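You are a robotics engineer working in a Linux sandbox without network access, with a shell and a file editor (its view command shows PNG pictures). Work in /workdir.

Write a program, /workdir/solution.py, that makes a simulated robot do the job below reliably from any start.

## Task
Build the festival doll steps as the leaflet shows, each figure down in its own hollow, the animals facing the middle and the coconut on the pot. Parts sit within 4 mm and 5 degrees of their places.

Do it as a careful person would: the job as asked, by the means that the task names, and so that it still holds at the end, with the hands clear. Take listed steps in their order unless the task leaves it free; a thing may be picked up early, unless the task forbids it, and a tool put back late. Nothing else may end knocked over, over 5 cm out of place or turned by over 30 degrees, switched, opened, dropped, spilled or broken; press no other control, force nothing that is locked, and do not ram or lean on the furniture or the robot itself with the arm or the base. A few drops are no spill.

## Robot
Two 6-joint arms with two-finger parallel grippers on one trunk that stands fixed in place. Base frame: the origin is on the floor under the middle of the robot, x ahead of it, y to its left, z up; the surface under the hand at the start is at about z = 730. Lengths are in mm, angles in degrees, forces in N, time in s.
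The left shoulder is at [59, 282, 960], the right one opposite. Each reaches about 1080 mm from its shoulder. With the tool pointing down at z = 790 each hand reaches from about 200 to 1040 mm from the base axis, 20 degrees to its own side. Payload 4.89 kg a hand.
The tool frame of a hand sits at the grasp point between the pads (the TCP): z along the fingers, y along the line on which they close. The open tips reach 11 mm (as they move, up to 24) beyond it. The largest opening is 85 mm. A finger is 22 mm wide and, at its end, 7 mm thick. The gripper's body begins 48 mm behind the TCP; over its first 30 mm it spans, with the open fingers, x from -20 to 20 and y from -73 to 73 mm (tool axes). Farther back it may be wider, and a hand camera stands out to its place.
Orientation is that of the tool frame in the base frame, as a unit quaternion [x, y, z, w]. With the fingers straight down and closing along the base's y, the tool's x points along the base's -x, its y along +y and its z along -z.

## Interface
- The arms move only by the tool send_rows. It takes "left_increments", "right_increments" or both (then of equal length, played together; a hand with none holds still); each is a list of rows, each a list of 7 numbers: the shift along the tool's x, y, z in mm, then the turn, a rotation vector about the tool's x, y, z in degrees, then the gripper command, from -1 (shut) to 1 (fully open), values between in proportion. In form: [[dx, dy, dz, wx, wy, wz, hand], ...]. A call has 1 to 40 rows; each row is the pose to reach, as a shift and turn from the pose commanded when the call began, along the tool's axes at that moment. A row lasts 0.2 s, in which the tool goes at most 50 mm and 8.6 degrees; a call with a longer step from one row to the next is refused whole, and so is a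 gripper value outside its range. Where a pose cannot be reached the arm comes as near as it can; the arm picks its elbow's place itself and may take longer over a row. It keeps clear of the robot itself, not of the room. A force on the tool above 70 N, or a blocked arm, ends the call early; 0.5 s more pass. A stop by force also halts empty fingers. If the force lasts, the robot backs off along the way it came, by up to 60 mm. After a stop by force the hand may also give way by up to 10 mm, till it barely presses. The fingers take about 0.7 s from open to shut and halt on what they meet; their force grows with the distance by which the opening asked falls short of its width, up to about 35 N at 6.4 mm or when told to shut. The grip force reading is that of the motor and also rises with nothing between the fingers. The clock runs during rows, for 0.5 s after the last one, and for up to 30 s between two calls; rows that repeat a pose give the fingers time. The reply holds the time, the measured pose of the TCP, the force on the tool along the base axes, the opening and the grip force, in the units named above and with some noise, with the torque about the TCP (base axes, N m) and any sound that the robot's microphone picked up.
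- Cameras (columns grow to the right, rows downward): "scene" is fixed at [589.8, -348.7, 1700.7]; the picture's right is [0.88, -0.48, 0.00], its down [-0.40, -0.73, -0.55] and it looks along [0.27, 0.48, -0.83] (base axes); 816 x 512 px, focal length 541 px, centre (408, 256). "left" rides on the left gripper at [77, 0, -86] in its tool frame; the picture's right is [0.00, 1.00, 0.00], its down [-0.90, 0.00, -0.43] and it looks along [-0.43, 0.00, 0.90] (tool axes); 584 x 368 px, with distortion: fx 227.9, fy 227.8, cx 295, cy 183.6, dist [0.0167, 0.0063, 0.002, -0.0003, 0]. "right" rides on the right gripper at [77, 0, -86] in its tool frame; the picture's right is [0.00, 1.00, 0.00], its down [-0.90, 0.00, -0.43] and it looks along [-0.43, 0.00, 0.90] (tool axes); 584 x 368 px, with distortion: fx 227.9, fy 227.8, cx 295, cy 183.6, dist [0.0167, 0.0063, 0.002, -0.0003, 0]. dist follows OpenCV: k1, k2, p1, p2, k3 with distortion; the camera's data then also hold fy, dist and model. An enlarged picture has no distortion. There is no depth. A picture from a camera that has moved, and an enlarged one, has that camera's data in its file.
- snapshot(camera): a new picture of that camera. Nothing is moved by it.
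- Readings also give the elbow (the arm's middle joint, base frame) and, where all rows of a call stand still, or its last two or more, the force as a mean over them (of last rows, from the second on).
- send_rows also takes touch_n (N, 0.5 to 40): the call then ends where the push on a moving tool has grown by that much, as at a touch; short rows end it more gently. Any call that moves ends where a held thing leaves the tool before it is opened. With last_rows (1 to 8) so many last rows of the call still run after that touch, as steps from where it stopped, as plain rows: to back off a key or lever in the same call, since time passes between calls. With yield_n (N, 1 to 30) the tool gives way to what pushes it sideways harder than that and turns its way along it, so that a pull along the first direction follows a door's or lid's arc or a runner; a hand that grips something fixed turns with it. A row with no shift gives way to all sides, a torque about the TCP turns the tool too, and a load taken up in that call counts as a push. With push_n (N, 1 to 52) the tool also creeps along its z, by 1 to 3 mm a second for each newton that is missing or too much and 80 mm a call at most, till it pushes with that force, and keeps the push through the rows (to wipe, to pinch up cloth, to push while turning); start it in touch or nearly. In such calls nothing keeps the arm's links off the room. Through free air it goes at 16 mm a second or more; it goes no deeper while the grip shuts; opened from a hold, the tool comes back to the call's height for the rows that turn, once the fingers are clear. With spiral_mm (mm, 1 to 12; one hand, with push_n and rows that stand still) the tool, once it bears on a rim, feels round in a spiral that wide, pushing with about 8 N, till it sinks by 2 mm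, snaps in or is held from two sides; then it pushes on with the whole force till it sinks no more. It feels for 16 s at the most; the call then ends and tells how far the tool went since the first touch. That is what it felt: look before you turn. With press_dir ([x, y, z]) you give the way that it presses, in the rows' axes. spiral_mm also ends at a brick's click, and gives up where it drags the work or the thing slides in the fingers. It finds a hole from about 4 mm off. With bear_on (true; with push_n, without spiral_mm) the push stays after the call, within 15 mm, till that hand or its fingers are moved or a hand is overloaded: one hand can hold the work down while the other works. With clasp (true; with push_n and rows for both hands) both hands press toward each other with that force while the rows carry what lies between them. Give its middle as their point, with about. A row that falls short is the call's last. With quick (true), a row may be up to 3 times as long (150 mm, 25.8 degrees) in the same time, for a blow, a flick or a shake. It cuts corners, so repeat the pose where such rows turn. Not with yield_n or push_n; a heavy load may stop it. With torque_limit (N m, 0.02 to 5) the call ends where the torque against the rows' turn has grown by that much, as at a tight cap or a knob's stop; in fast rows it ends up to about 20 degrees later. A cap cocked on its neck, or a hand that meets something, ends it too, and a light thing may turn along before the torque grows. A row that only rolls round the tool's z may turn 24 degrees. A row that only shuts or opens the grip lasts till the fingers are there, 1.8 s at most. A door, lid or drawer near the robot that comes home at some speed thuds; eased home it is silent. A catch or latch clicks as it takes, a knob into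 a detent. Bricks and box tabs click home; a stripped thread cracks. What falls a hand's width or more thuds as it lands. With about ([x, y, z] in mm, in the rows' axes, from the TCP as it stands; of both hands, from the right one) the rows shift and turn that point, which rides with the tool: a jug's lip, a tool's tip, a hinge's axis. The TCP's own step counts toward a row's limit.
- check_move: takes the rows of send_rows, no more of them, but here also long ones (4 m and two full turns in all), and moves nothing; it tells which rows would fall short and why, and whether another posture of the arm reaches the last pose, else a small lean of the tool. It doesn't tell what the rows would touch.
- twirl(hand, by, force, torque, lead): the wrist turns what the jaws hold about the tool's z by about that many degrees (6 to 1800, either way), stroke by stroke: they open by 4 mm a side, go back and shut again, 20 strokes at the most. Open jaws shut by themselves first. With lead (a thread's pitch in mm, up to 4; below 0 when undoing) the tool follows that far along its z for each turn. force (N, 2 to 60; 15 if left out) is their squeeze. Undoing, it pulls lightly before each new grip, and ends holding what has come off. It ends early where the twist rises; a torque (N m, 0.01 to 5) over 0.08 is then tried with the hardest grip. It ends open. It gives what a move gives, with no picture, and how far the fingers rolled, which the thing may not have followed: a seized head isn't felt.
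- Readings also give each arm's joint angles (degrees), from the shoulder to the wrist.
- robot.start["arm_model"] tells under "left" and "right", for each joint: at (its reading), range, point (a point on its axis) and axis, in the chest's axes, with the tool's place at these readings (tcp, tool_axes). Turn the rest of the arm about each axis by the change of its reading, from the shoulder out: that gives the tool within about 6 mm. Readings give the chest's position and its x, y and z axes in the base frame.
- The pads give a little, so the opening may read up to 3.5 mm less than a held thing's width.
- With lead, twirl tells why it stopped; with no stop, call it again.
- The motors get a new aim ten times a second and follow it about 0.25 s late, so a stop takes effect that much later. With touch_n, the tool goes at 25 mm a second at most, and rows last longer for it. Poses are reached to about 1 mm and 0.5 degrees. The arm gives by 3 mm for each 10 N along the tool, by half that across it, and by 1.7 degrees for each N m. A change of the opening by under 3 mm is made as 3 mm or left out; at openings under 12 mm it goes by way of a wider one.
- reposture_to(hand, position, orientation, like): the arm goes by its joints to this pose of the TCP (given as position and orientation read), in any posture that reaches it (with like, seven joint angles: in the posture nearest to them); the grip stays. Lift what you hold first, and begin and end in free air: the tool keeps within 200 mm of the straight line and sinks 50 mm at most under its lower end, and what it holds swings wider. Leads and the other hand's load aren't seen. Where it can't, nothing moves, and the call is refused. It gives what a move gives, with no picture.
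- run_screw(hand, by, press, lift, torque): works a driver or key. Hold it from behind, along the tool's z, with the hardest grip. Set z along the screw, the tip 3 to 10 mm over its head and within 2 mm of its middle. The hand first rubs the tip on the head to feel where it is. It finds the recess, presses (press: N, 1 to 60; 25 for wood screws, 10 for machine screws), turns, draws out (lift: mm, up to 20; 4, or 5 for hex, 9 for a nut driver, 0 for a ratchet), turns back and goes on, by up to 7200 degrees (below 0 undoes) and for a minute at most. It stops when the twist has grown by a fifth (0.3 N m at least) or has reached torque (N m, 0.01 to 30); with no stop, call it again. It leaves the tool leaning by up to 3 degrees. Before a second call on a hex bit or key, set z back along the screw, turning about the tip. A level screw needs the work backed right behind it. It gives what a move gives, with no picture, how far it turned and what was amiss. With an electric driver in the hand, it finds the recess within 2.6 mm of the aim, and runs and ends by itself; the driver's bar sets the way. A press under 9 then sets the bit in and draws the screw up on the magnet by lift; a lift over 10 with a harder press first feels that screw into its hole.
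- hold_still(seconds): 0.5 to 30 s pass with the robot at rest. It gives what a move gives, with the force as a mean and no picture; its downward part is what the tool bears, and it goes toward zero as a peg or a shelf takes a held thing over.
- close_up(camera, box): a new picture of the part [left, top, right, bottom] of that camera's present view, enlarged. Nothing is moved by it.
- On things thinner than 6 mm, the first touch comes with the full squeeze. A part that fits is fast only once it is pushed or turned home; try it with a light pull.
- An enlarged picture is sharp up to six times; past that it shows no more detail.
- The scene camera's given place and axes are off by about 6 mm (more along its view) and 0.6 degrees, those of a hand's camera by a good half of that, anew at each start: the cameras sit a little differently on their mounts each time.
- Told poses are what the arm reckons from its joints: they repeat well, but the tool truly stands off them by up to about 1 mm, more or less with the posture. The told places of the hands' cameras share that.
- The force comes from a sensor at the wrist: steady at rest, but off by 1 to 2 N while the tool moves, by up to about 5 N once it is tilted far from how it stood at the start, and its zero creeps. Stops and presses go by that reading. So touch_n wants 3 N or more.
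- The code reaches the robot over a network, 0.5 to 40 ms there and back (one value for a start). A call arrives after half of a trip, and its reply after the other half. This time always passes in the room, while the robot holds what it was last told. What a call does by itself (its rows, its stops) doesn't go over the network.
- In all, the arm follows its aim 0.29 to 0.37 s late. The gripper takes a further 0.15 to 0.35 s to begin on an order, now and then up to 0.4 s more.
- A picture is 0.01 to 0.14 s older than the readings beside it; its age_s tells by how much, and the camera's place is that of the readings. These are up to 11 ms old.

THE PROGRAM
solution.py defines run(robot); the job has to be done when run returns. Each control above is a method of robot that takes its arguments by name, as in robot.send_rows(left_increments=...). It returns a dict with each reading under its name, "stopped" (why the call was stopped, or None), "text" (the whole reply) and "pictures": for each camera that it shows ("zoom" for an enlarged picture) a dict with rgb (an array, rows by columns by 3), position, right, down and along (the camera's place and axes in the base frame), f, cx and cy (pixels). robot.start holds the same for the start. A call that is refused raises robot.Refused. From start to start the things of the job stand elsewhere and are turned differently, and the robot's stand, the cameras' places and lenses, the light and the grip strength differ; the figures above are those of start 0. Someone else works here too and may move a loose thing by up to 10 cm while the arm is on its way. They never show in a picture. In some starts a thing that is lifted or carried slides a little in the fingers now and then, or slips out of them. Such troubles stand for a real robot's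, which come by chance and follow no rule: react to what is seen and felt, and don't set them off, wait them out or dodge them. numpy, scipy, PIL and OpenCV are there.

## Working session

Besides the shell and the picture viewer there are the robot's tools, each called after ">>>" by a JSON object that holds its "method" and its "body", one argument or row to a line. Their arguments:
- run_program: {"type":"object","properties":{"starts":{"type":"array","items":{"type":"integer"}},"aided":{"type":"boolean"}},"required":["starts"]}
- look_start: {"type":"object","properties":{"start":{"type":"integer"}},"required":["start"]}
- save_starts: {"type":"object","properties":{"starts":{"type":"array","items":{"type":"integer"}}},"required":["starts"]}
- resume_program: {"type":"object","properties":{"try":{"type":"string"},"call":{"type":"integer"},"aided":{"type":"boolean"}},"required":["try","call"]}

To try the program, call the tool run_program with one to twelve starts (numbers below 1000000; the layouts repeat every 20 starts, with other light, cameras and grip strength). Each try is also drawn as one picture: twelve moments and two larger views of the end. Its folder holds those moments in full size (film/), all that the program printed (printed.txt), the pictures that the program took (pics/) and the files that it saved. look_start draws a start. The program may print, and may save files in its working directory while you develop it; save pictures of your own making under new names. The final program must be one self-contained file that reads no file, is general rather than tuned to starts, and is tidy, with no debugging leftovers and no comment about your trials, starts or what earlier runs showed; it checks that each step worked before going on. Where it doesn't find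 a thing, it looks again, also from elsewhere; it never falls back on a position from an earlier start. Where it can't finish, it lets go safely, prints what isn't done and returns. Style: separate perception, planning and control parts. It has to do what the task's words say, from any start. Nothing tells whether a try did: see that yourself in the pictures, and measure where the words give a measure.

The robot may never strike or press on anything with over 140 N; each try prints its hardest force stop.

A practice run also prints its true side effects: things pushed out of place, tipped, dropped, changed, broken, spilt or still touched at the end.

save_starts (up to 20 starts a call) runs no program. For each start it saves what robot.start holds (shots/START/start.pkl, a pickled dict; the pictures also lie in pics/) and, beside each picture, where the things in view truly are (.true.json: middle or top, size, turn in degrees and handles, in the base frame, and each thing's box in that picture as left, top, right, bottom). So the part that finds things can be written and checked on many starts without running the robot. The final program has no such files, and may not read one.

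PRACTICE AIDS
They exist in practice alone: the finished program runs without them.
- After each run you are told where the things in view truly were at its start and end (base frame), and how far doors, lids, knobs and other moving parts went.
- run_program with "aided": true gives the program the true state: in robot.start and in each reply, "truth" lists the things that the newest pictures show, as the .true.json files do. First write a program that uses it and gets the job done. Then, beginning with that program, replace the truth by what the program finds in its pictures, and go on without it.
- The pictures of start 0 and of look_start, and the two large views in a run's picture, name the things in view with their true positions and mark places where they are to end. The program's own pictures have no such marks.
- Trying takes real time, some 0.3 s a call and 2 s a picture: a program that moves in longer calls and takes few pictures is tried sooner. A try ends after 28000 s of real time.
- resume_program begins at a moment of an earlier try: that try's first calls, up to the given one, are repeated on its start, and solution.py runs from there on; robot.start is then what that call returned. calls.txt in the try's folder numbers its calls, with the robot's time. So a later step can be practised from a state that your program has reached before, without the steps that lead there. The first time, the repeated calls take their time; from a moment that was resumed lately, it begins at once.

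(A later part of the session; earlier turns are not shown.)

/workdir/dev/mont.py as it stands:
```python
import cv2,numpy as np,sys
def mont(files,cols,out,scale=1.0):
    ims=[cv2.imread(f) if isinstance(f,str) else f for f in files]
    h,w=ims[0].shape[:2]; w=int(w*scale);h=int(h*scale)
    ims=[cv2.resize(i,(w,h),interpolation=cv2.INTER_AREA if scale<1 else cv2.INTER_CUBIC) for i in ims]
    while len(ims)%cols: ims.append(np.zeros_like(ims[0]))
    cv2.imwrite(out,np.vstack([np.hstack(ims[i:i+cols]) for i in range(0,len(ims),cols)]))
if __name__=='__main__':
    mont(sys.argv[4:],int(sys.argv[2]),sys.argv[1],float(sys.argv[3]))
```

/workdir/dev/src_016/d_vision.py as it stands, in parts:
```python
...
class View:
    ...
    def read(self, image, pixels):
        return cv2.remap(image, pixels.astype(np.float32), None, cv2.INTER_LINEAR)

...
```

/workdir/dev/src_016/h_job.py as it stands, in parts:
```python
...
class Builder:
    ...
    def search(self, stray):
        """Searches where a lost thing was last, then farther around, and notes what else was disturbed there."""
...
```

```bash
cd /workdir; python3 dev/st.py 016 | cut -c1-700; for s in 23; do awk '/FILL apron/,/FILL middle/' runs/016_start$s/log.txt | head -60 | cut -c1-220; done
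```

```text
016_start20 @Rlamp Lside:c40:!base_is_not_where_it_was Rside:m1(5mm 1d) Rside:m2(3mm 2d) Rside:m3(5mm 2d) coconut:m1(4mm 3d) coconut:m2(6mm 1d) Rcow:m2(2mm 1d)
016_start21 @low_tread Lside:m2(2mm 1d) Rside:c64:!side_slipped_out_of_fingers Rside:c76:!side_was_not_gripped Rside:c79:!side_is_not_where_it_was Rside:c85:!side_is_not_where_it_was Rside:m2(17mm 12d) Rside:m3(6mm 3d) Rside:m4(5mm 2d) Rside:c117:!side_does_not_go_into_its_place Rside:HO Rside:c127:!side_was_not_gripped Rside:HO Rside:c133:!side_does_not_show_in_other_hand Rside:HO Rside:c142:!side_was_not_gripped Rside:HO Rside:HO Rside:m5(7mm 1d) Rside:c171:!side_did_not_stay_in_its_place Rside:m6(3mm 2d) arch:HO arch:m1(7mm 3d) apron:c218:!apron_cannot_be_taken_as_planned apron:m1(13mm 3d) low_tread:m2(1mm 0d) low_tread:m3(0mm 0d) low_tread:m4(0mm 0d) low_tread:c257:!tread_does_not_go_int
016_start23 @low_tread arch:HO apron:m1(15mm 9d) low_tread:m2(0mm 0d) low_tread:m3(0mm 0d) low_tread:m4(0mm 0d) low_tread:c137:!tread_does_not_go_into_its_place low_tread:HO low_tread:HO low_tread:m5(1mm 2d) low_tread:m6(0mm 0d) low_tread:m7(0mm 0d) low_tread:m8(0mm 0d) low_tread:c178:!tread_does_not_go_into_its_place low_tread:HO low_tread:c180:!tread_slipped_out_of_fingers low_tread:c187:!tread_is_not_where_it_was low_tread:m9(1mm 1d) low_tread:m10(0mm 0d) low_tread:m11(0mm 0d) low_tread:m12(0mm 0d) low_tread:c215:!tread_does_not_go_into_its_place low_tread:SD low_tread:m13(1mm 1d) low_tread:m14(1mm 0d) low_tread:m15(0mm 0d) low_tread:m16(0mm 0d) low_tread:c244:!tread_does_not_go_into_its_
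016_start24 @Rlamp arch:HO apron:m1(5mm 1d) Rparrot:SD Rparrot:m2(2mm 1d) coconut:m2(4mm 2d) Rlamp:m2(1mm 1d)
016_start26 @Rlamp arch:m1(5mm 1d) [heard: thud] Lparrot:c154:!parrot_slipped_out_of_fingers Lparrot:m1(5mm 5d) Lparrot:m2(1mm 1d) Rparrot:SD Rparrot:SD Rparrot:SD Rparrot:SD Rparrot:SD Rparrot:SD Rparrot:SD Rparrot:SD Rparrot:SD Rparrot:c276:!parrot_slipped_out_of_fingers coconut:SD coconut:m1(3mm 2d) coconut:m2(5mm 4d) Relephant:m2(1mm 0d) Llamp:m2(4mm 1d) Rlamp:m2(1mm 0d)
016_start27 @arch Lside:m2(1mm 1d) Rside:m1(5mm 3d) apron:m1(21mm 1d) apron:m2(5mm 1d) apron:m3(4mm 1d) apron:m4(3mm 3d) low_tread:m2(0mm 0d) low_tread:m3(0mm 0d) low_tread:m4(0mm 0d) low_tread:c139:!tread_does_not_go_into_its_place low_tread:HO low_tread:HO low_tread:m5(16mm 20d) low_tread:c162:!tread_slipped_out_of_fingers apron:SD apron:c180:!parrot_is_not_where_it_was apron:SD apron:SD apron:m1(9mm 18d) apron:m2(2mm 0d) apron:c228:!base_is_not_where_it_was c232:[base] c235:[base] c235:[arch] arch:SD arch:c261:!arch_did_not_stay_in_its_place arch:m2(2mm 1d) arch:c280:!arch_did_not_stay_in_its_place arch:m3(2mm 1d) arch:c299:!arch_did_not_stay_in_its_place arch:c304:!no_arch_can_be_taken a
016_start28 @low_tread arch:c76:!arch_is_not_where_it_was arch:c95:!arch_did_not_stay_in_its_place apron:m1(17mm 10d) apron:m2(1mm 0d) low_tread:m2(1mm 2d) low_tread:m3(0mm 0d) low_tread:m4(0mm 0d) low_tread:c144:!tread_does_not_go_into_its_place low_tread:HO low_tread:HO low_tread:m5(1mm 1d) low_tread:m6(0mm 0d) low_tread:m7(0mm 0d) low_tread:m8(0mm 0d) low_tread:c184:!tread_does_not_go_into_its_place low_tread:HO low_tread:HO low_tread:m9(1mm 1d) low_tread:m10(0mm 0d) low_tread:m11(0mm 0d) low_tread:m12(0mm 0d) low_tread:c220:!tread_does_not_go_into_its_place low_tread:HO low_tread:HO low_tread:m13(1mm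 1d) low_tread:m14(1mm 0d) low_tread:m15(0mm 0d) low_tread:m16(0mm 0d) low_tread:c256:!tr
016_start29 @Rlamp arch:m1(11mm 0d) apron:m1(10mm 9d) apron:m2(6mm 3d) apron:m3(2mm 2d) apron:m4(5mm 2d) apron:c117:!apron_does_not_sit_right apron:m5(10mm 8d) apron:m6(9mm 3d) apron:m7(4mm 1d) apron:m8(3mm 0d) apron:c144:!apron_does_not_go_into_its_place apron:HO apron:HO apron:m9(3mm 1d) Rparrot:c237:!left_arm_has_no_free_way Rparrot:c237:!left_arm_has_no_free_way Rparrot:m1(5mm 4d) Rparrot:m2(1mm 6d) coconut:m1(4mm 1d) coconut:m2(6mm 1d)
016_start31 @apron c18:[apron] arch:m2(1mm 1d) apron:m1(7mm 6d) apron:c108:!apron_does_not_sit_right apron:m2(5mm 2d) apron:c122:!apron_does_not_sit_right apron:m3(2mm 3d) apron:m4(5mm 4d) apron:c141:!apron_does_not_sit_right apron:m5(5mm 2d) apron:c155:!apron_does_not_sit_right apron:m6(2mm 1d) apron:c169:!apron_does_not_sit_right apron:m7(9mm 3d) apron:c183:!apron_does_not_sit_right apron:m8(4mm 1d) apron:c197:!apron_does_not_sit_right apron:m9(4mm 2d) low_tread:m2(2mm 4d) low_tread:c226:!tread_slipped_out_of_fingers c231:[apron] c235:[apron] c237:[apron] apron:c240:!no_apron_can_be_taken apron:c240:!no_apron_can_be_taken apron:c240:!no_apron_can_be_taken
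016_start36 @top_tread Rside:m1(3mm 1d) arch:m1(4mm 0d) apron:m1(4mm 1d) apron:c94:!apron_does_not_sit_right apron:m2(4mm 1d) low_tread:c115:!tread_slipped_out_of_fingers low_tread:c122:!tread_is_not_where_it_was top_tread:c162:!tread_slipped_out_of_fingers top_tread:SD top_tread:SD top_tread:c189:!no_tread_can_be_taken top_tread:c189:!no_tread_can_be_taken top_tread:c189:!no_tread_can_be_taken top_tread:c189:!no_tread_can_be_taken top_tread:c189:!no_tread_can_be_taken top_tread:c189:!no_tread_can_be_taken top_tread:c189:!no_tread_can_be_taken top_tread:c189:!no_tread_can_be_taken top_tread:c189:!no_tread_can_be_taken top_tread:c189:!no_tread_can_be_taken top_tread:c189:!no_tread_can_be_take
 228.5 c97  ==== FILL apron cpu77
 228.5 c97   reach left apron (860 517 768 t0 a83) w 7 g0.0
 236.8 c99    travel left 2 (860 517 804 t0 a90) e62 err0.3
 236.8 c100   look 43 left f242
 236.8 c100   locate apron True 0.78 [-1.1 0.0 -1.6 -0.0 -0.0 0.0] (859.0 517.2 734.6 y0.7 l0.3) true[-0.  -0.2  2.9]y-89.0
 236.8 c101   look 44 left f233
 236.8 c101   gone [] 
 240.6 c102   slide left True {'touch_n': 6} err [0.3 -0.0 -0.1 -0.1 0.0 0.2] F [-0.1, -0.8, 0.8] w18.9
 241.9 c103   close True w6.9/7.0 [0.0, -0.7, 1.3]
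 243.2 c104  slide left True  err [-0.1 -0.0 -0.2 -0.1 0.0 0.2] F [-0.3, 0.1, -0.6] w6.9
 243.2 c104  put
 248.5 c105   travel left 4 (772 239 823 t0 a-91) e79 err0.5
 250.1 c106   travel right 2 (660 61 1035 t35 a46) e90 err0.6
 250.1 c107   look 45 left f234
 250.1 c108   look 46 right f583
 250.1 c108   inhand True 0.54 [0.9 10.1 -12.4 -9.0 0.1 -0.2]
 250.1 c108   measure [0, 1] 0.16 0.64 held [0.9 9.7 -10.9 -9.2 0.3 -0.3] seat [-0.3 -0.3 0.6 -0.0 -0.2 -0.0] off [-7.4 10.2 30.7 -9.4 0.3 -0.2]
 250.1 c108   check_grip w6.9/6.9
 259.6 c110   slide left False {'touch_n': 9} err [0.6 0.6 7.5 -0.3 -0.2 -0.1] F [0.8, -0.2, 2.3] w6.9
 262.4 c112   slide left True {'rest': 1} err [-0.6 -0.0 -0.2 -0.2 -0.1 -0.1] F [0.9, -0.9, 0.0] w14.1
 262.4 c113   look 47 left f248
 262.4 c113   seated apron True 0.43 seat [-0.1 0.2 0.0 0.0 0.1 0.0] off [0.5 0.1 1.9 -0.6 -0.3 -0.0] true[ -0.5 -14.5  12.7]y-91.0
 262.4 c113 ==== FILL low tread cpu83
 262.4 c113  reach left tread (661 545 768 t0 a-161) w 31.6 g0.0
 267.9 c114   travel left 3 (661 545 805 t0 a154) e103 err0.9
 267.9 c115   look 48 left f306
 267.9 c115   locate tread True 0.72 [0.1 -0.3 0.3 0.0 -0.1 -0.0] (661.2 514.4 738.4 y-179.4 l0.2) true[-0.2 -0.4 -0.9]y-89.0
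 267.9 c116   look 49 left f233
 267.9 c116   gone [] 
 271.7 c117   slide left True {'touch_n': 6} err [-0.6 0.0 0.8 0.2 0.0 0.1] F [-0.2, -0.1, 0.8] w48.0
 273.7 c118   close True w31.5/31.6 [-0.2, -0.3, 0.7]
 275.0 c119  slide left True  err [-0.8 -0.2 0.8 0.2 0.0 0.1] F [-0.1, -0.6, -0.4] w31.5
 275.0 c119  put
 279.3 c120   travel left 3 (785 268 831 t0 a71) e77 err0.6
 280.8 c121   travel right 2 (660 61 1036 t35 a46) e90 err0.8
 280.8 c122   look 50 left f249
 280.8 c123   look 51 right f578
 280.8 c123   inhand True 0.67 [-0.2 -0.0 0.2 -0.1 -0.4 -0.2]
 280.8 c123   measure [1, 1] 0.73 0.59 held [-0.2 0.0 0.2 -0.2 -0.5 -0.3] seat [0.3 0.2 -0.3 0.1 0.2 0.0] off [-9.6 0.1 21.3 -0.0 -0.9 -0.3]
 286.0 c124   slide left False {'touch_n': 9} err [0.8 0.0 18.9 -0.2 0.1 0.0] F [-0.4, 0.0, 1.9] w31.5
 287.8 c125   slide left True {'rest': 2} err [0.2 0.3 -0.2 -0.1 0.1 0.0] F [-0.4, 0.0, -0.7] w31.5
 287.8 c126   look 52 left f250
 287.8 c127   look 53 right f579
 287.8 c127   inhand True 0.66 [0.0 -0.1 0.1 0.0 -0.0 0.1]
 287.8 c127   measure [1, 1] 0.73 0.57 held [0.0 -0.0 0.2 0.0 -0.1 0.0] seat [0.0 0.0 -0.0 -0.0 0.1 -0.0] off [-8.8 0.4 21.6 -0.1 -0.0 0.1]
 293.1 c128   slide left False {'touch_n': 9} err [0.2 -0.3 19.2 -0.2 -0.0 0.1] F [-0.1, 0.2, 1.9] w31.5
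 294.8 c129   slide left True {'rest': 2} err [0.2 0.0 -0.3 -0.1 -0.0 0.1] F [-0.3, 0.0, -1.2] w31.5
 294.8 c130   look 54 left f249
 294.8 c131   look 55 right f580
 294.8 c131   inhand True 0.65 [-0.2 0.1 -0.2 0.0 0.0 0.0]
 294.8 c131   measure [1, 1] 0.72 0.57 held [-0.2 0.2 -0.2 -0.0 -0.0 0.0] seat [-0.0 0.0 -0.0 -0.0 -0.0 -0.0] off [-8.9 0.3 21.1 -0.1 0.0 0.1]
 299.5 c132   slide left False {'touch_n': 9} err [0.5 -0.1 19.4 -0.2 0.0 0.1] F [0.1, 0.1, 1.0] w31.5
 301.2 c133   slide left True {'rest': 2} err [0.4 -0.2 -0.3 -0.1 0.0 0.1] F [0.2, -0.7, -0.9] w31.5
 301.2 c134   look 56 left f249
 301.2 c135   look 57 right f579
 301.2 c135   inhand True 0.64 [0.4 -0.3 -0.1 0.0 -0.2 -0.0]
 301.2 c135   measure [1, 1] 0.71 0.57 held [0.3 -0.2 -0.1 -0.0 -0.1 -0.0] seat [0.2 0.0 0.0 0.0 -0.0 0.0] off [-8.4 -0.3 21.1 -0.1 -0.1 0.1]
 305.5 c136   slide left False {'touch_n': 9} err [0.5 -0.0 19.2 -0.2 -0.1 0.1] F [0.0, -0.3, 2.0] w31.5
 307.3 c137   slide left True {'rest': 2} err [0.1 -0.2 -0.4 -0.1 -0.1 0.1] F [0.9, 0.0, -0.8] w31.5
 307.3 c137   TROUBLE put the tread does not go into its place
```

```bash
cd /workdir; python3 dev/mont.py view/a.png 2 1 runs/016_start23/ov/043.jpg runs/016_start23/ov/045.jpg runs/016_start23/ov/046.jpg runs/016_start23/ov/047.jpg runs/016_start23/ov/051.jpg runs/016_start23/ov/050.jpg
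```

```text
(no output)
```

View /workdir/view/a.png

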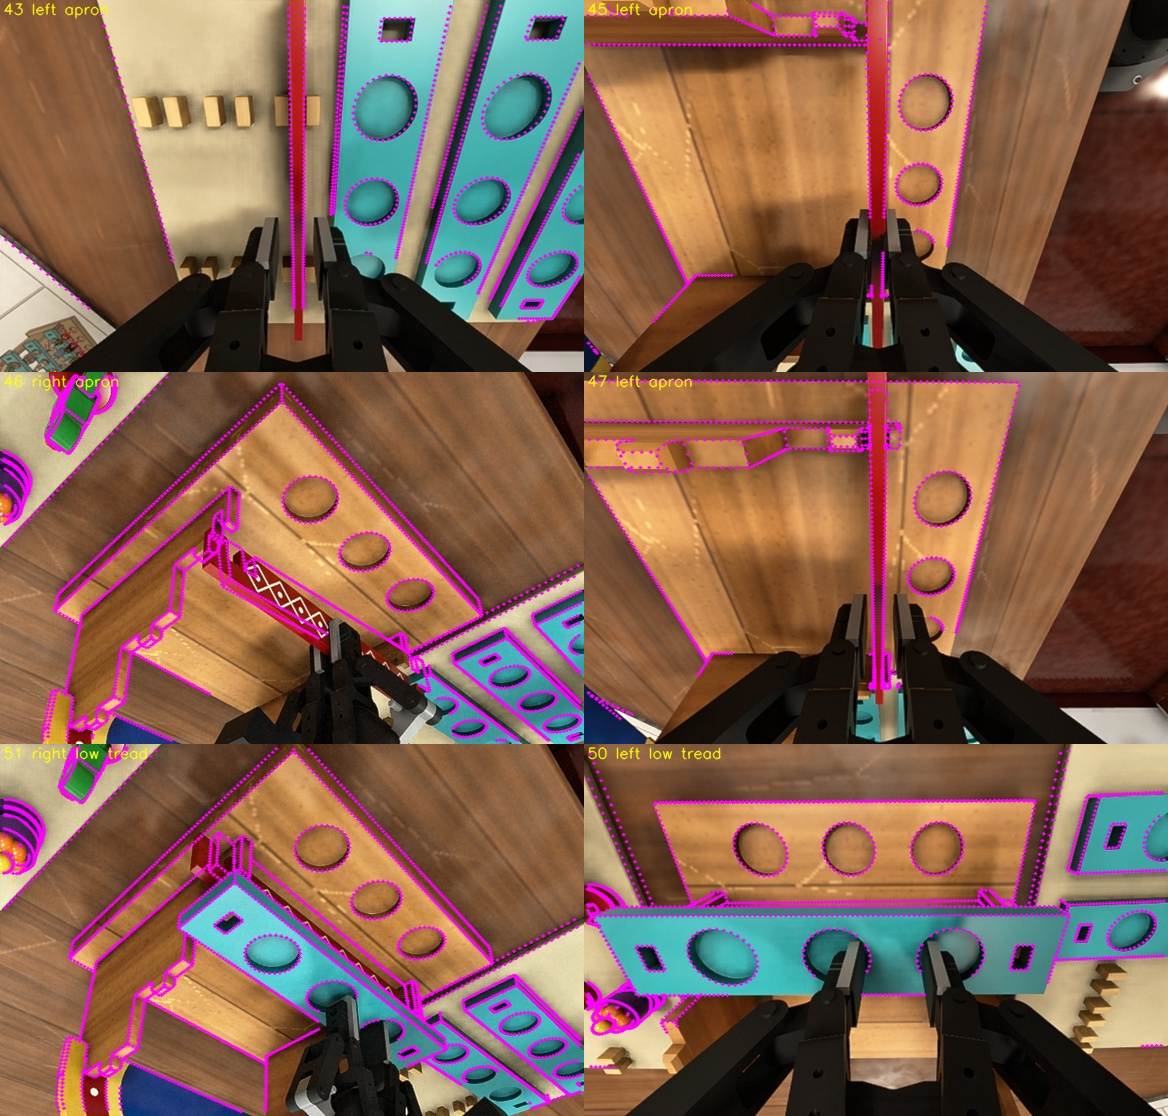

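```bash
cd /workdir; cat dev/t36.py; cat dev/t29.py | head -40; ls runs | tr '\n' ' '; df -h /workdir | tail -1
```

```text
# replay perception calls of run 014_start13 with the present code
exec(open('dev/dl.py').read())
import re
r='runs/014_start13'; L=open(r+'/log.txt').read().split('\n'); place=None
for i,l in enumerate(L):
    if 'FILL' in l: place=l.split('FILL ')[1].rsplit(' ',1)[0]
    if ' look ' not in l or place is None: continue
    n=int(l.split()[3]); v=rv(r,n); b=restore(v.state); W=b.world; pl=next(p for p in W.places if p.name==place); t0=time.time()
    if ' locate ' in L[i+1]:
        p=np.array(re.search(r'\((.*?) y',L[i+1])[1].split(),float); t=min(W.all(pl.kind),key=lambda t:np.linalg.norm(t.pose[:3,3]-p)); T=t.pose
        sc,P=b.eyes.refit_lying(t,[v]); print(f'{place}: loc {sc:.2f}/{L[i+1].split()[5]} d{np.linalg.norm(P[:3,3]-p):.1f} {time.time()-t0:.1f}s',end='; ')
    elif ' measure ' in L[i+1] and b.hands[v.camera].load:
        h=b.hands[v.camera]; T=h.load.pose; ok=b.eyes.measure(h,pl,[v]); print('meas',[int(x) for x in ok],'%.2f'%b.eyes.match(h.load,[v]),(h.load.pose-T)[:3,3].round(1),re.search(r'held \[(\S+ \S+ \S+)',L[i+1])[1],f'{time.time()-t0:.1f}s',end='; ')
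    elif ' gone ' in L[i+1]: print('gone',[t.kind.name for t in b.eyes.gone([v],b.hands[v.camera].pose[:3,3],130)],end='; ')
    elif ' seated ' in L[i+1]: print('seat',b.eyes.locate_placed(pl,[v]),W.fits(pl,pl.thing))
exec(open('dev/dl.py').read())
def crop(v,t,size=290,on=True,W=None):
    u=v.project(t.corners(2)); c=(u.min(0)+u.max(0))/2; z=size/np.ptp(u,axis=0).max()*1.1
    M=np.array([[z,0,size/2-z*c[0]],[0,z,size/2-z*c[1]]]); im=cv2.warpAffine(np.clip(v.smooth*0+v.rgb*(235/np.percentile(v.rgb.max(2),97)),0,255).astype('u1')[...,::-1].copy(),M,(size,size),flags=cv2.INTER_CUBIC)
    s,T=t.part; i,_=s.seen_edges(carry(inverse(T),v.eye)); P=carry(T,s.edge_points[i]); P=P[v.shows(P)]
    if on:
        for p in v.project(P)@M[:,:2].T+M[:,2]: cv2.circle(im,(int(p[0]*16),int(p[1]*16)),14,(255,0,255),-1,cv2.LINE_AA,4)
    return im
def best_views(r,kind,n=6):
    out=[]
    for k,c in looks(r):
        if k<15: continue
        v=rv(r,k); b=restore(rv(r,max(k,23)).state)
        for t in b.world.all(kind):
            P=carry(t.pose,kind.shape.face_points[::5]); sh=v.shows(P,b.world.parts([t])).mean()
            if sh>.9 and t not in [h.load for h in b.hands.values()]:
                d=unit(carry(inverse(t.pose),v.eye)); out.append((v.scale(t.middle),d,k,v,t,b))
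    out.sort(key=lambda e:-e[0]); sel=[]
    for e in out:
        if all(e[1]@x[1]<0.96 if kind.fold else abs(e[1][2]-x[1][2])>.06 for x in sel): sel.append(e)
    return sel[:n]
if __name__=='__main__':
    rows=[]
    for name in sys.argv[1:]:
        row=[]
        for sc,d,k,v,t,b in best_views('runs/014_start13',KN[name]):
            g=Guess([t.part],shift(*t.middle),(3,3,.5,.3,.3,8)); fit([g],[v],b.world.parts([t])); t.pose=g.pose
            im=crop(v,t); cv2.putText(im,'%d e%.2f c%.2f'%(k,edge_support(*t.part,[v])[0],colour_support(*t.part,[v])),(3,14),0,.5,(0,255,255)); row.append(im)
        rows.append(np.hstack(row+[np.zeros_like(row[0])]*(6-len(row))))
    cv2.imwrite('view/a.png',np.vstack(rows))
002_start1 003_start2 004_start2 005_start2 006_start2 007_start2 008_start2 009_start3 010_start0 010_start1 010_start10 010_start15 010_start18 010_start5 010_start8 011_start0 011_start2 011_start5 011_start9 012_start2 013_start0 013_start13 013_start17 013_start2 013_start5 013_start9 014_start0 014_start13 014_start17 014_start2 014_start5 015_start13 016_start20 016_start21 016_start23 016_start24 016_start26 016_start27 016_start28 016_start29 016_start31 016_start36 /dev/vda        252G  4.3G   77G   6% /
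```

```bash
cd /workdir; for s in 21 36 31; do echo "--- $s"; grep -n -B7 "slipped" runs/016_start$s/log.txt | grep -v " look " | cut -c1-200 | head -40; done
```

```text
--- 21
99- 143.5 c59    gone [] 
100- 147.8 c60    slide left True {'touch_n': 6} err [0.3 -0.4 -0.3 -0.1 -0.2 -0.1] F [-0.9, 0.7, 0.0] w24.0
101- 149.3 c61    close True w8.0/8.0 [-0.9, 0.5, -0.3]
102- 150.6 c62   slide left True  err [0.4 -0.3 -0.5 0.1 -0.2 -0.1] F [-0.7, 1.5, -1.9] w8.0
103- 150.6 c62   put
104- 154.1 c63    STOPPED stopped in row 7 (left hand): the held thing left the tool; the commanded pose is now the measured one
105- 154.1 c63    check_grip w0.0/8.0
106: 155.5 c64    TROUBLE put the side slipped out of the fingers
--
451- 692.9 c295   measure [1, 1] 0.68 0.62 held [0.0 -0.3 0.1 -0.0 -0.0 -0.0] seat [-0.2 -0.2 -0.0 -0.0 -0.0 -0.0] off [-8.6 -0.6 21.4 -0.1 -0.1 0.0]
452- 697.4 c296   slide left False {'touch_n': 9} err [0.2 -0.4 18.7 0.0 -0.1 0.0] F [-0.2, 0.3, 1.1] w31.6
453- 699.1 c297   slide left True {'rest': 2} err [-0.1 -0.0 -0.6 -0.1 -0.1 0.0] F [0.0, 0.9, -0.2] w31.6
454- 699.1 c297   TROUBLE put the tread does not go into its place
455- 699.1 c297  hand_over
456- 702.1 c298   STOPPED stopped in row 6 (left hand): the held thing left the tool; the commanded pose is now the measured one
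457- 702.1 c298   check_grip w0.0/31.6
458: 703.5 c299   TROUBLE hand_over the tread slipped out of the fingers
--
470- 725.8 c306   locate tread True 0.45 [0.5 -0.0 1.2 -0.3 -7.4 -0.3] (825.4 205.9 804.2 y0.9 l42.8) true[ 0.3 -0.8 -0.3]y91.0
472- 725.8 c307   gone [] apr0.42
473- 729.4 c308   slide left True {'touch_n': 6} err [-0.2 0.7 0.1 -0.0 0.3 0.2] F [-1.2, 0.6, -0.7] w47.2
474- 731.6 c309   close True w31.6/31.6 [-1.2, 0.3, -0.7]
475- 732.9 c310  STOPPED stopped in row 3 (left hand): the held thing left the tool; the commanded pose is now the measured one
476- 732.9 c310  check_grip w0.0/31.6
477: 734.2 c311  TROUBLE advance the tread slipped out of the fingers
--
520- 788.7 c339   slide left True {'rest': 2} err [0.3 -0.0 -0.6 0.0 -0.0 0.1] F [0.8, 0.5, -1.7] w31.6
521- 788.7 c339   TROUBLE put the tread does not go into its place
522- 788.7 c339  hand_over
523- 795.9 c340   STOPPED stopped in row 26 (left hand): the held thing left the tool; the commanded pose is now the measured one
524- 795.9 c340   TEXT heard: thud
525- 795.9 c340   check_grip w0.0/31.6
526- 797.3 c341   TEXT heard: thud
527: 797.3 c341   TROUBLE hand_over the tread slipped out of the fingers
--
638- 996.8 c418   slide left False {'touch_n': 9} err [0.7 0.0 18.9 0.1 0.1 0.0] F [-0.4, 0.9, 0.3] w31.6
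639- 998.6 c419   slide left True {'rest': 2} err [0.1 0.5 -0.4 0.0 0.1 0.0] F [0.2, 0.6, -0.8] w31.6
640- 998.6 c419   TROUBLE put the tread does not go into its place
641- 998.6 c419  hand_over
642-1004.2 c420   STOPPED stopped in row 16 (left hand): the held thing left the tool; the commanded pose is now the measured one
--- 36
175- 250.2 c110   locate tread True 0.79 [0.3 0.3 -0.3 0.3 -0.3 0.1] (674.0 541.1 738.3 y174.4 l0.3) true[-1.  -1.1 -0.8]y-96.0
177- 250.2 c111   gone [] 
178- 253.7 c112   slide left True {'touch_n': 6} err [-0.3 -0.1 0.1 -0.2 0.3 -0.1] F [-0.3, -0.2, 0.2] w47.4
179- 255.6 c113   close True w31.7/31.6 [0.1, -0.1, 0.2]
180- 256.9 c114  STOPPED stopped in row 3 (left hand): the held thing left the tool; the commanded pose is now the measured one
181- 256.9 c114  check_grip w0.0/31.7
182: 258.2 c115  TROUBLE advance the tread slipped out of the fingers
--
250- 366.6 c157   gone [] 
251- 369.8 c158   slide left True {'touch_n': 6} err [-0.1 -0.1 0.3 -0.1 0.1 -0.1] F [-0.1, 0.3, 0.4] w48.0
252- 371.9 c159   close True w31.7/31.6 [-0.3, 0.3, 0.2]
253- 373.1 c160  slide left True  err [-0.6 -0.1 -0.0 0.1 0.2 -0.1] F [-0.1, 0.5, -0.8] w31.7
254- 373.1 c160  put
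255- 377.7 c161   STOPPED stopped in row 18 (left hand): the held thing left the tool; the commanded pose is now the measured one
256- 377.7 c161   check_grip w10.2/31.7
257: 379.1 c162   TROUBLE put the tread slipped out of the fingers
--- 31
339- 445.8 c222   slide left True {'rest': 2} err [-0.1 -0.4 -0.1 0.1 -0.0 -0.1] F [-0.1, -0.2, -1.1] w31.5
342- 445.8 c224   inhand True 0.4 [0.9 0.5 -1.4 0.5 3.2 -1.3]
343- 445.8 c224   measure [1, 1] 0.68 0.55 held [-0.8 0.4 1.9 2.6 3.2 -0.1] seat [-0.1 -0.0 0.1 -0.1 0.1 -0.0] off [-9.7 0.2 23.2 2.7 3.1 -0.2]
344- 450.9 c225   STOPPED stopped in row 11 (left hand): the held thing left the tool; the commanded pose is now the measured one
345- 450.9 c225   check_grip w0.0/31.5
346: 452.3 c226   TROUBLE put the tread slipped out of the fingers
```

```bash
cd /workdir; python3 dev/st.py 01[345] | cut -c1-500; sed -n '182,215p' runs/016_start36/log.txt | grep -v " look " | cut -c1-200; sed -n '257,275p' runs/016_start36/log.txt | grep -v " look " | cut -c1-200; sed -n 108,118p runs/016_start36/calls.txt | cut -c1-250
```

```text
013_start0 @arch Lside:m2(2mm 1d)
013_start2 @ 
013_start5 @ 
013_start9 @ 
013_start13 @arch arch:HO arch:c70:!left_arm_has_no_free_way arch:HO arch:c70:!left_arm_has_no_free_way arch:HO arch:c70:!left_arm_has_no_free_way arch:HO arch:c70:!left_arm_has_no_free_way
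013_start17 @top_tread c38:[elephant] c43:[elephant] arch:HO arch:m1(8mm 4d) apron:m1(4mm 1d) low_tread:c110:!tread_is_not_where_it_was
014_start0 @Lparrot Lside:m2(1mm 0d) Lside:m3(1mm 0d) apron:m1(4mm 2d) Lparrot:c167:!tower_is_not_where_it_was
014_start2 @Lparrot arch:HO apron:m1(3mm 1d) Lparrot:c156:!tower_is_not_where_it_was
014_start5 @Lside Lside:c45:!side_slipped_out_of_fingers
014_start13 @Rlamp Lside:m2(4mm 2d) Lside:m3(7mm 5d) apron:m1(3mm 1d) coconut:m1(6mm 2d) coconut:m2(2mm 0d) coconut:m3(4mm 1d) coconut:m4(10mm 1d) Lelephant:m1(3mm 3d)
014_start17 @top_tread arch:HO apron:m1(4mm 1d) top_tread:c136:!tread_slipped_out_of_fingers
015_start13 @ 
 258.2 c115  TROUBLE advance the tread slipped out of the fingers
 258.2 c115  search
 262.1 c116   travel right 2 (480 -440 1030 t0 a45) e116 err0.8
 264.6 c117   travel left 2 (597 526 1011 t5 a8) e105 err0.5
 267.6 c119   travel left 2 (615 432 994 t15 a62) e108 err1.1
 267.6 c120   gone [] 
 267.6 c120   discover tread (674.3 540.8 738.1 y-5.4 l0.6) 0.76 true[-1.2 -0.8 -0.6]y-96.0
 267.6 c120  reach left tread (744 504 768 t0 a-172) w 31.6 g0.0
 285.1 c121   travel left 2 (745 504 804 t1 a-146) e89 err0.3
 285.1 c122   locate tread False 0.13 [0.0 0.0 0.0 0.0 -0.0 0.0] (747.3 533.5 738.2 y174.3 l0.4) 
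 285.1 c122   TROUBLE reach_for the tread is not where it was
 285.1 c122  search
 288.5 c123   travel left 2 (670 521 1010 t5 a11) e94 err0.5
 291.5 c125   travel left 2 (684 426 994 t15 a60) e97 err0.4
 291.5 c126   gone [] 
 291.5 c126   discover tread (740.3 563.9 738.6 y-5.5 l0.4) 0.67 true[-0.3 -0.9 -1.1]y-96.0
 291.5 c126  reach left tread (743 594 769 t0 a107) w 31.6 g0.0
 309.8 c127   travel left 2 (744 593 805 t0 a87) e86 err0.6
 309.8 c128   locate tread True 0.75 [0.5 -0.7 -0.3 -0.1 0.0 -0.0] (740.8 563.2 738.2 y-5.5 l0.3) true[-0.8 -0.2 -0.7]y-96.0
 309.8 c129   gone [] 
 313.5 c130   slide left True {'touch_n': 6} err [0.2 0.1 0.3 -0.0 -0.2 -0.2] F [-0.2, -0.2, 0.3] w48.0
 315.3 c131   close True w31.7/31.6 [-0.2, 0.3, 0.9]
 316.5 c132  slide left True  err [-0.3 -0.1 -0.2 -0.0 -0.2 -0.2] F [-0.3, 0.2, -1.0] w31.7
 316.5 c132  put
 321.1 c133   travel left 3 (770 256 831 t0 a18) e80 err0.4
 325.0 c134   travel right 2 (644 50 1036 t35 a46) e94 err0.6
 379.1 c162   TROUBLE put the tread slipped out of the fingers
 379.1 c162  search
 382.9 c163   travel right 2 (480 -440 1030 t0 a0) e116 err0.2
 385.0 c164   travel left 2 (798 242 1011 t5 a-14) e65 err0.6
 388.2 c166   travel left 2 (774 149 993 t15 a36) e70 err0.6
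 388.2 c167   gone [] 
 388.2 c167   discover tread (833.4 210.0 853.4 y179.3 l144.1) 0.75 true[-0.7 -0.   0.1]y-91.0
 388.2 c167  reach left parrot (792 28 788 t10 a15) w 14.8 g0.1
 405.1 c168   travel left 2 (786 26 828 t10 a15) e64 err0.4
 405.1 c169   locate parrot True 0.59 [2.0 0.5 -0.3 -0.3 0.1 0.5] (797.2 30.1 739.5 y10.2 l0.7) true[-0.3 -0.4 -1.6]y7.0
 405.1 c170   gone [] cow0.49 tow0.48
 409.4 c171   slide left True {'touch_n': 6} err [-0.3 0.0 0.7 0.2 0.1 -0.1] F [-0.6, 0.5, 0.1] w31.4
 410.7 c172   close True w15.7/14.8 [0.0, 0.2, 0.2]
 411.9 c173  slide left True  err [-0.4 0.0 0.6 -0.3 0.2 -0.2] F [0.4, 0.5, -1.4] w15.7
 411.9 c173  set_aside
108 244.7 s close_up
109 250.2 s send_rows
110 250.2 s close_up
111 251.0 s close_up
112 253.7 s send_rows
113 255.6 s send_rows
114 256.9 s send_rows
115 258.2 s hold_still
116 262.1 s send_rows
117 264.6 s send_rows
118 264.6 s close_up
```

```bash
cd /workdir; cat > dev/t40.py <<'E'
import glob,re,sys
import numpy as np
for r in sorted(glob.glob('runs/01[346]*')):
    try: L=open(r+'/log.txt').read().split('\n')
    except: continue
    place=''; out=[]
    for l in L:
        if 'FILL' in l: place=l.split('FILL ')[1].rsplit(' ',1)[0]
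        if ' measure ' in l and 'apron' not in place:
            h=np.array([float(x) for x in re.search(r'held \[(.*?)\]',l)[1].split()])
            if np.linalg.norm(h[:3])>2.5 or np.linalg.norm(h[3:])>3.5: out.append(f"{place}@{l.split()[1]} {l.split('measure')[1].split('held')[0].strip()} {h}")
    print(r[5:]); [print('    ',o) for o in out]
E
python3 dev/t40.py
```

```text
013_start0
013_start13
013_start17
     arch@c91 [1, 1] 0.49 0.62 [-1.2  5.  -6.4  4.3  0.3 -0.2]
013_start2
013_start5
013_start9
014_start0
014_start13
     left side@c60 [1, 1] 0.31 0.71 [ 3.9 -0.3 -1.3 -0.  -2.   0.2]
     left side@c64 [1, 1] 0.43 0.7 [-6.   0.4  3.   0.5  5.  -0.2]
     coconut@c193 [1, 1] 0.35 0.44 [-4.3  0.4  4.6  0.4  1.6 -0.1]
     coconut@c199 [1, 1] 0.37 0.44 [-2.9  0.3  2.6  0.4  0.1 -0.7]
     coconut@c202 [1, 1] 0.56 0.46 [ 7.  -0.6 -6.8 -0.6 -0.3  0.1]
     left elephant@c226 [1, 1] 0.5 0.76 [-2.4  1.   2.3  1.7  2.3 -1.2]
014_start17
     right side@c62 [1, 1] 0.62 0.72 [ 1.8  1.3  1.3  0.6 -1.1  0. ]
014_start2
014_start5
016_start20
     right side@c68 [1, 1] 0.47 0.59 [-0.9 -1.   4.5 -0.1 -1.   0.8]
     right side@c72 [1, 1] 0.43 0.6 [-1.3 -2.1 -1.4 -1.6  1.3 -0.4]
     right side@c76 [1, 1] 0.56 0.6 [ 3.4  3.5 -1.   2.1 -1.3  0.1]
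     arch@c89 [1, 1] 0.43 0.63 [-0.6  2.7  0.9  0.1 -0.4 -0.2]
     coconut@c195 [1, 1] 0.57 0.41 [ 2.2 -0.5 -2.8  0.9  3.3 -0.2]
     coconut@c198 [1, 1] 0.41 0.38 [-4.3  1.3  4.2  0.8  0.8 -0.8]
     right cow@c271 [1, 1] 0.5 0.42 [ 0.3  2.6 -1.3  3.2 -0.1  0. ]
016_start21
     right side@c104 [0, 1] 0.21 0.69 [-15.9  -2.6  -4.3  -2.1  12.3   0.2]
     right side@c109 [0, 1] 0.15 0.68 [-0.9 -2.7  5.5 -1.4 -2.6  0.2]
     right side@c114 [0, 1] 0.16 0.69 [-1.4 -2.3  4.7 -1.1 -1.3  0.2]
     right side@c166 [0, 1] 0.19 0.69 [-4.2 -1.6  5.8 -0.9  0.9  0.2]
     right side@c186 [1, 1] 0.57 0.68 [ 1.5  0.3  2.7  0.  -1.9  0.3]
     arch@c210 [1, 1] 0.55 0.67 [ 0.2  2.3 -6.7  3.3 -0.2 -0. ]
016_start23
     low tread@c300 [1, 1] 0.73 0.51 [-0.5 -0.5  2.4 -0.9  1.8  0.1]
016_start24
     right side@c62 [1, 1] 0.62 0.68 [ 1.   0.4  2.4  0.3 -1.3 -0. ]
     right parrot@c190 [1, 1] 0.53 0.5 [-1.   1.   2.2  1.7 -0.1 -1.4]
     coconut@c206 [1, 1] 0.65 0.42 [ 2.1 -0.5 -2.  -0.   1.4 -0.8]
     coconut@c209 [1, 1] 0.54 0.41 [-2.3 -0.4  3.8 -0.3 -2.2  0.3]
016_start26
     right side@c62 [1, 1] 0.58 0.68 [ 0.8  2.2  1.1  0.4 -0.8  0.4]
     arch@c75 [1, 1] 0.44 0.75 [-0.   4.9  0.7  0.1 -0.4 -0.4]
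     left parrot@c172 [1, 1] 0.63 0.48 [-0.7  4.   2.5  4.1 -3.1 -0.8]
     coconut@c305 [1, 1] 0.56 0.44 [ 2.5 -0.2 -2.1  0.7  1.9  0.2]
     coconut@c308 [1, 1] 0.4 0.46 [-2.   2.2  3.9  0.3 -4.1  1. ]
     left lamp@c414 [1, 1] 0.53 0.49 [-0.4  0.2 -3.8  0.2 -0.   0.5]
016_start27
     right side@c66 [1, 1] 0.52 0.63 [ 4.5  0.7 -2.3  0.2 -2.9  0. ]
     low tread@c160 [1, 1] 0.45 0.66 [  9.8  -0.3 -12.1   0.9  20.3  -0.1]
016_start28
016_start29
     arch@c83 [1, 1] 0.63 0.72 [ 0.7 11.1 -1.4 -0.1 -0.   0.3]
     right parrot@c246 [1, 1] 0.42 0.85 [ 0.3  3.1  3.6  2.4 -0.1  3.3]
     right parrot@c249 [1, 1] 0.55 0.6 [-0.2  0.  -1.4  1.5 -0.4 -5.4]
     coconut@c262 [1, 1] 0.62 0.3 [ 2.9 -0.1 -2.8  0.2  0.8  0.1]
     coconut@c265 [1, 1] 0.55 0.34 [-3.4  0.5  4.5 -0.2 -1.3  0.3]
016_start31
     low tread@c224 [1, 1] 0.68 0.55 [-0.8  0.4  1.9  2.6  3.2 -0.1]
016_start36
     right side@c62 [1, 1] 0.62 0.67 [ 1.9  0.5  2.3  0.5 -1.   0.5]
     arch@c76 [1, 1] 0.56 0.73 [-0.7  3.9  0.2 -0.3  0.  -0.1]
```

```bash
cd /workdir; grep -n "look" runs/016_start36/log.txt | sed -n '68,76p'; grep -n "look" runs/016_start21/log.txt | sed -n '27,50p' | tr '\n' ';'; sed -n '106,135p' runs/016_start21/log.txt | grep -v " look " | cut -c1-200
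```

```text
263: 388.2 c167   look 68 left f338
268: 405.1 c169   look 69 left f590
270: 405.1 c170   look 70 left f233
278: 418.9 c175    look 71 left f460
284: 442.2 c180   look 72 left f543
286: 442.2 c181   look 73 left f233
294: 461.0 c186    look 74 left f419
85: 128.9 c51    look 27 left f233;86: 128.9 c52    look 28 right f642;91: 137.4 c56    look 29 left f242;96: 143.5 c58    look 30 left f238;98: 143.5 c59    look 31 left f233;110: 163.3 c67    look 32 left f412;112: 166.4 c69    look 33 left f324;117: 184.5 c71    look 34 left f314;119: 184.5 c72    look 35 left f233;127: 200.3 c79    look 36 left f317;132: 205.9 c81    look 37 left f421;134: 208.9 c83    look 38 left f325;139: 225.0 c85    look 39 left f351;144: 231.2 c87    look 40 left f412;146: 234.3 c89    look 41 left f325;151: 255.6 c91    look 42 left f240;153: 255.6 c92    look 43 left f233;161: 275.8 c98    look 44 left f233;162: 275.8 c99    look 45 right f479;168: 285.4 c103   look 46 left f233;169: 285.4 c104   look 47 right f480;175: 294.4 c108   look 48 left f233;176: 294.4 c109   look 49 right f480;182: 303.6 c113   look 50 left f233; 155.5 c64    TROUBLE put the side slipped out of the fingers
 155.5 c64   search
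 159.5 c65    travel right 2 (479 -440 1028 t0 a135) e117 err2.2
 163.3 c66    travel left 2 (837 477 1003 t5 a4) e62 err1.2
 166.4 c68    travel left 2 (842 385 985 t15 a53) e66 err0.9
 166.4 c69    gone [] 
 166.4 c69    discover side (875.0 510.9 836.1 y50.2 l114.1) 0.41 
 166.4 c69   reach left side (857 440 875 t69 a80) w 8 g5.0
 184.5 c70    travel left 3 (849 392 893 t70 a80) e67 err0.3
 184.5 c71    locate side True 0.29 [-1.9 -2.4 2.3 0.7 0.3 1.5] (873.2 508.5 838.5 y52.5 l114.8) 
 184.5 c72    gone [] 
 188.6 c73    slide left True {'touch_n': 6} err [0.1 -0.2 -0.3 0.1 -0.2 0.1] F [-2.3, 1.7, -0.9] w24.0
 190.1 c74    close False w0.0/8.0 [-2.1, 1.7, -1.0]
 193.3 c76    slide left True  err [-0.0 0.7 0.5 0.0 -0.1 0.1] F [-2.3, 2.8, -1.3] w24.0
 193.3 c76    TROUBLE reach_for the side was not gripped
 193.3 c76   reach left side (856 439 879 t61 a77) w 8 g6.4
 200.3 c78    travel left 2 (846 394 905 t61 a76) e72 err0.2
 200.3 c79    locate side False 0.21 [0.0 0.0 0.0 0.0 -0.0 0.0] (873.2 508.5 838.5 y52.5 l114.8) 
 200.3 c79    TROUBLE reach_for the side is not where it was
 200.3 c79   search
 205.9 c80    travel left 2 (814 448 1003 t5 a5) e68 err0.4
 208.9 c82    travel left 2 (815 356 986 t15 a52) e72 err0.6
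 208.9 c83    gone [] 
```

```bash
cd /workdir; python3 dev/mont.py view/a.png 2 1 runs/016_start36/ov/067.jpg runs/016_start36/ov/068.jpg runs/016_start21/ov/032.jpg runs/016_start21/ov/033.jpg runs/016_start21/ov/034.jpg runs/016_start21/ov/041.jpg
```

```text
(no output)
```

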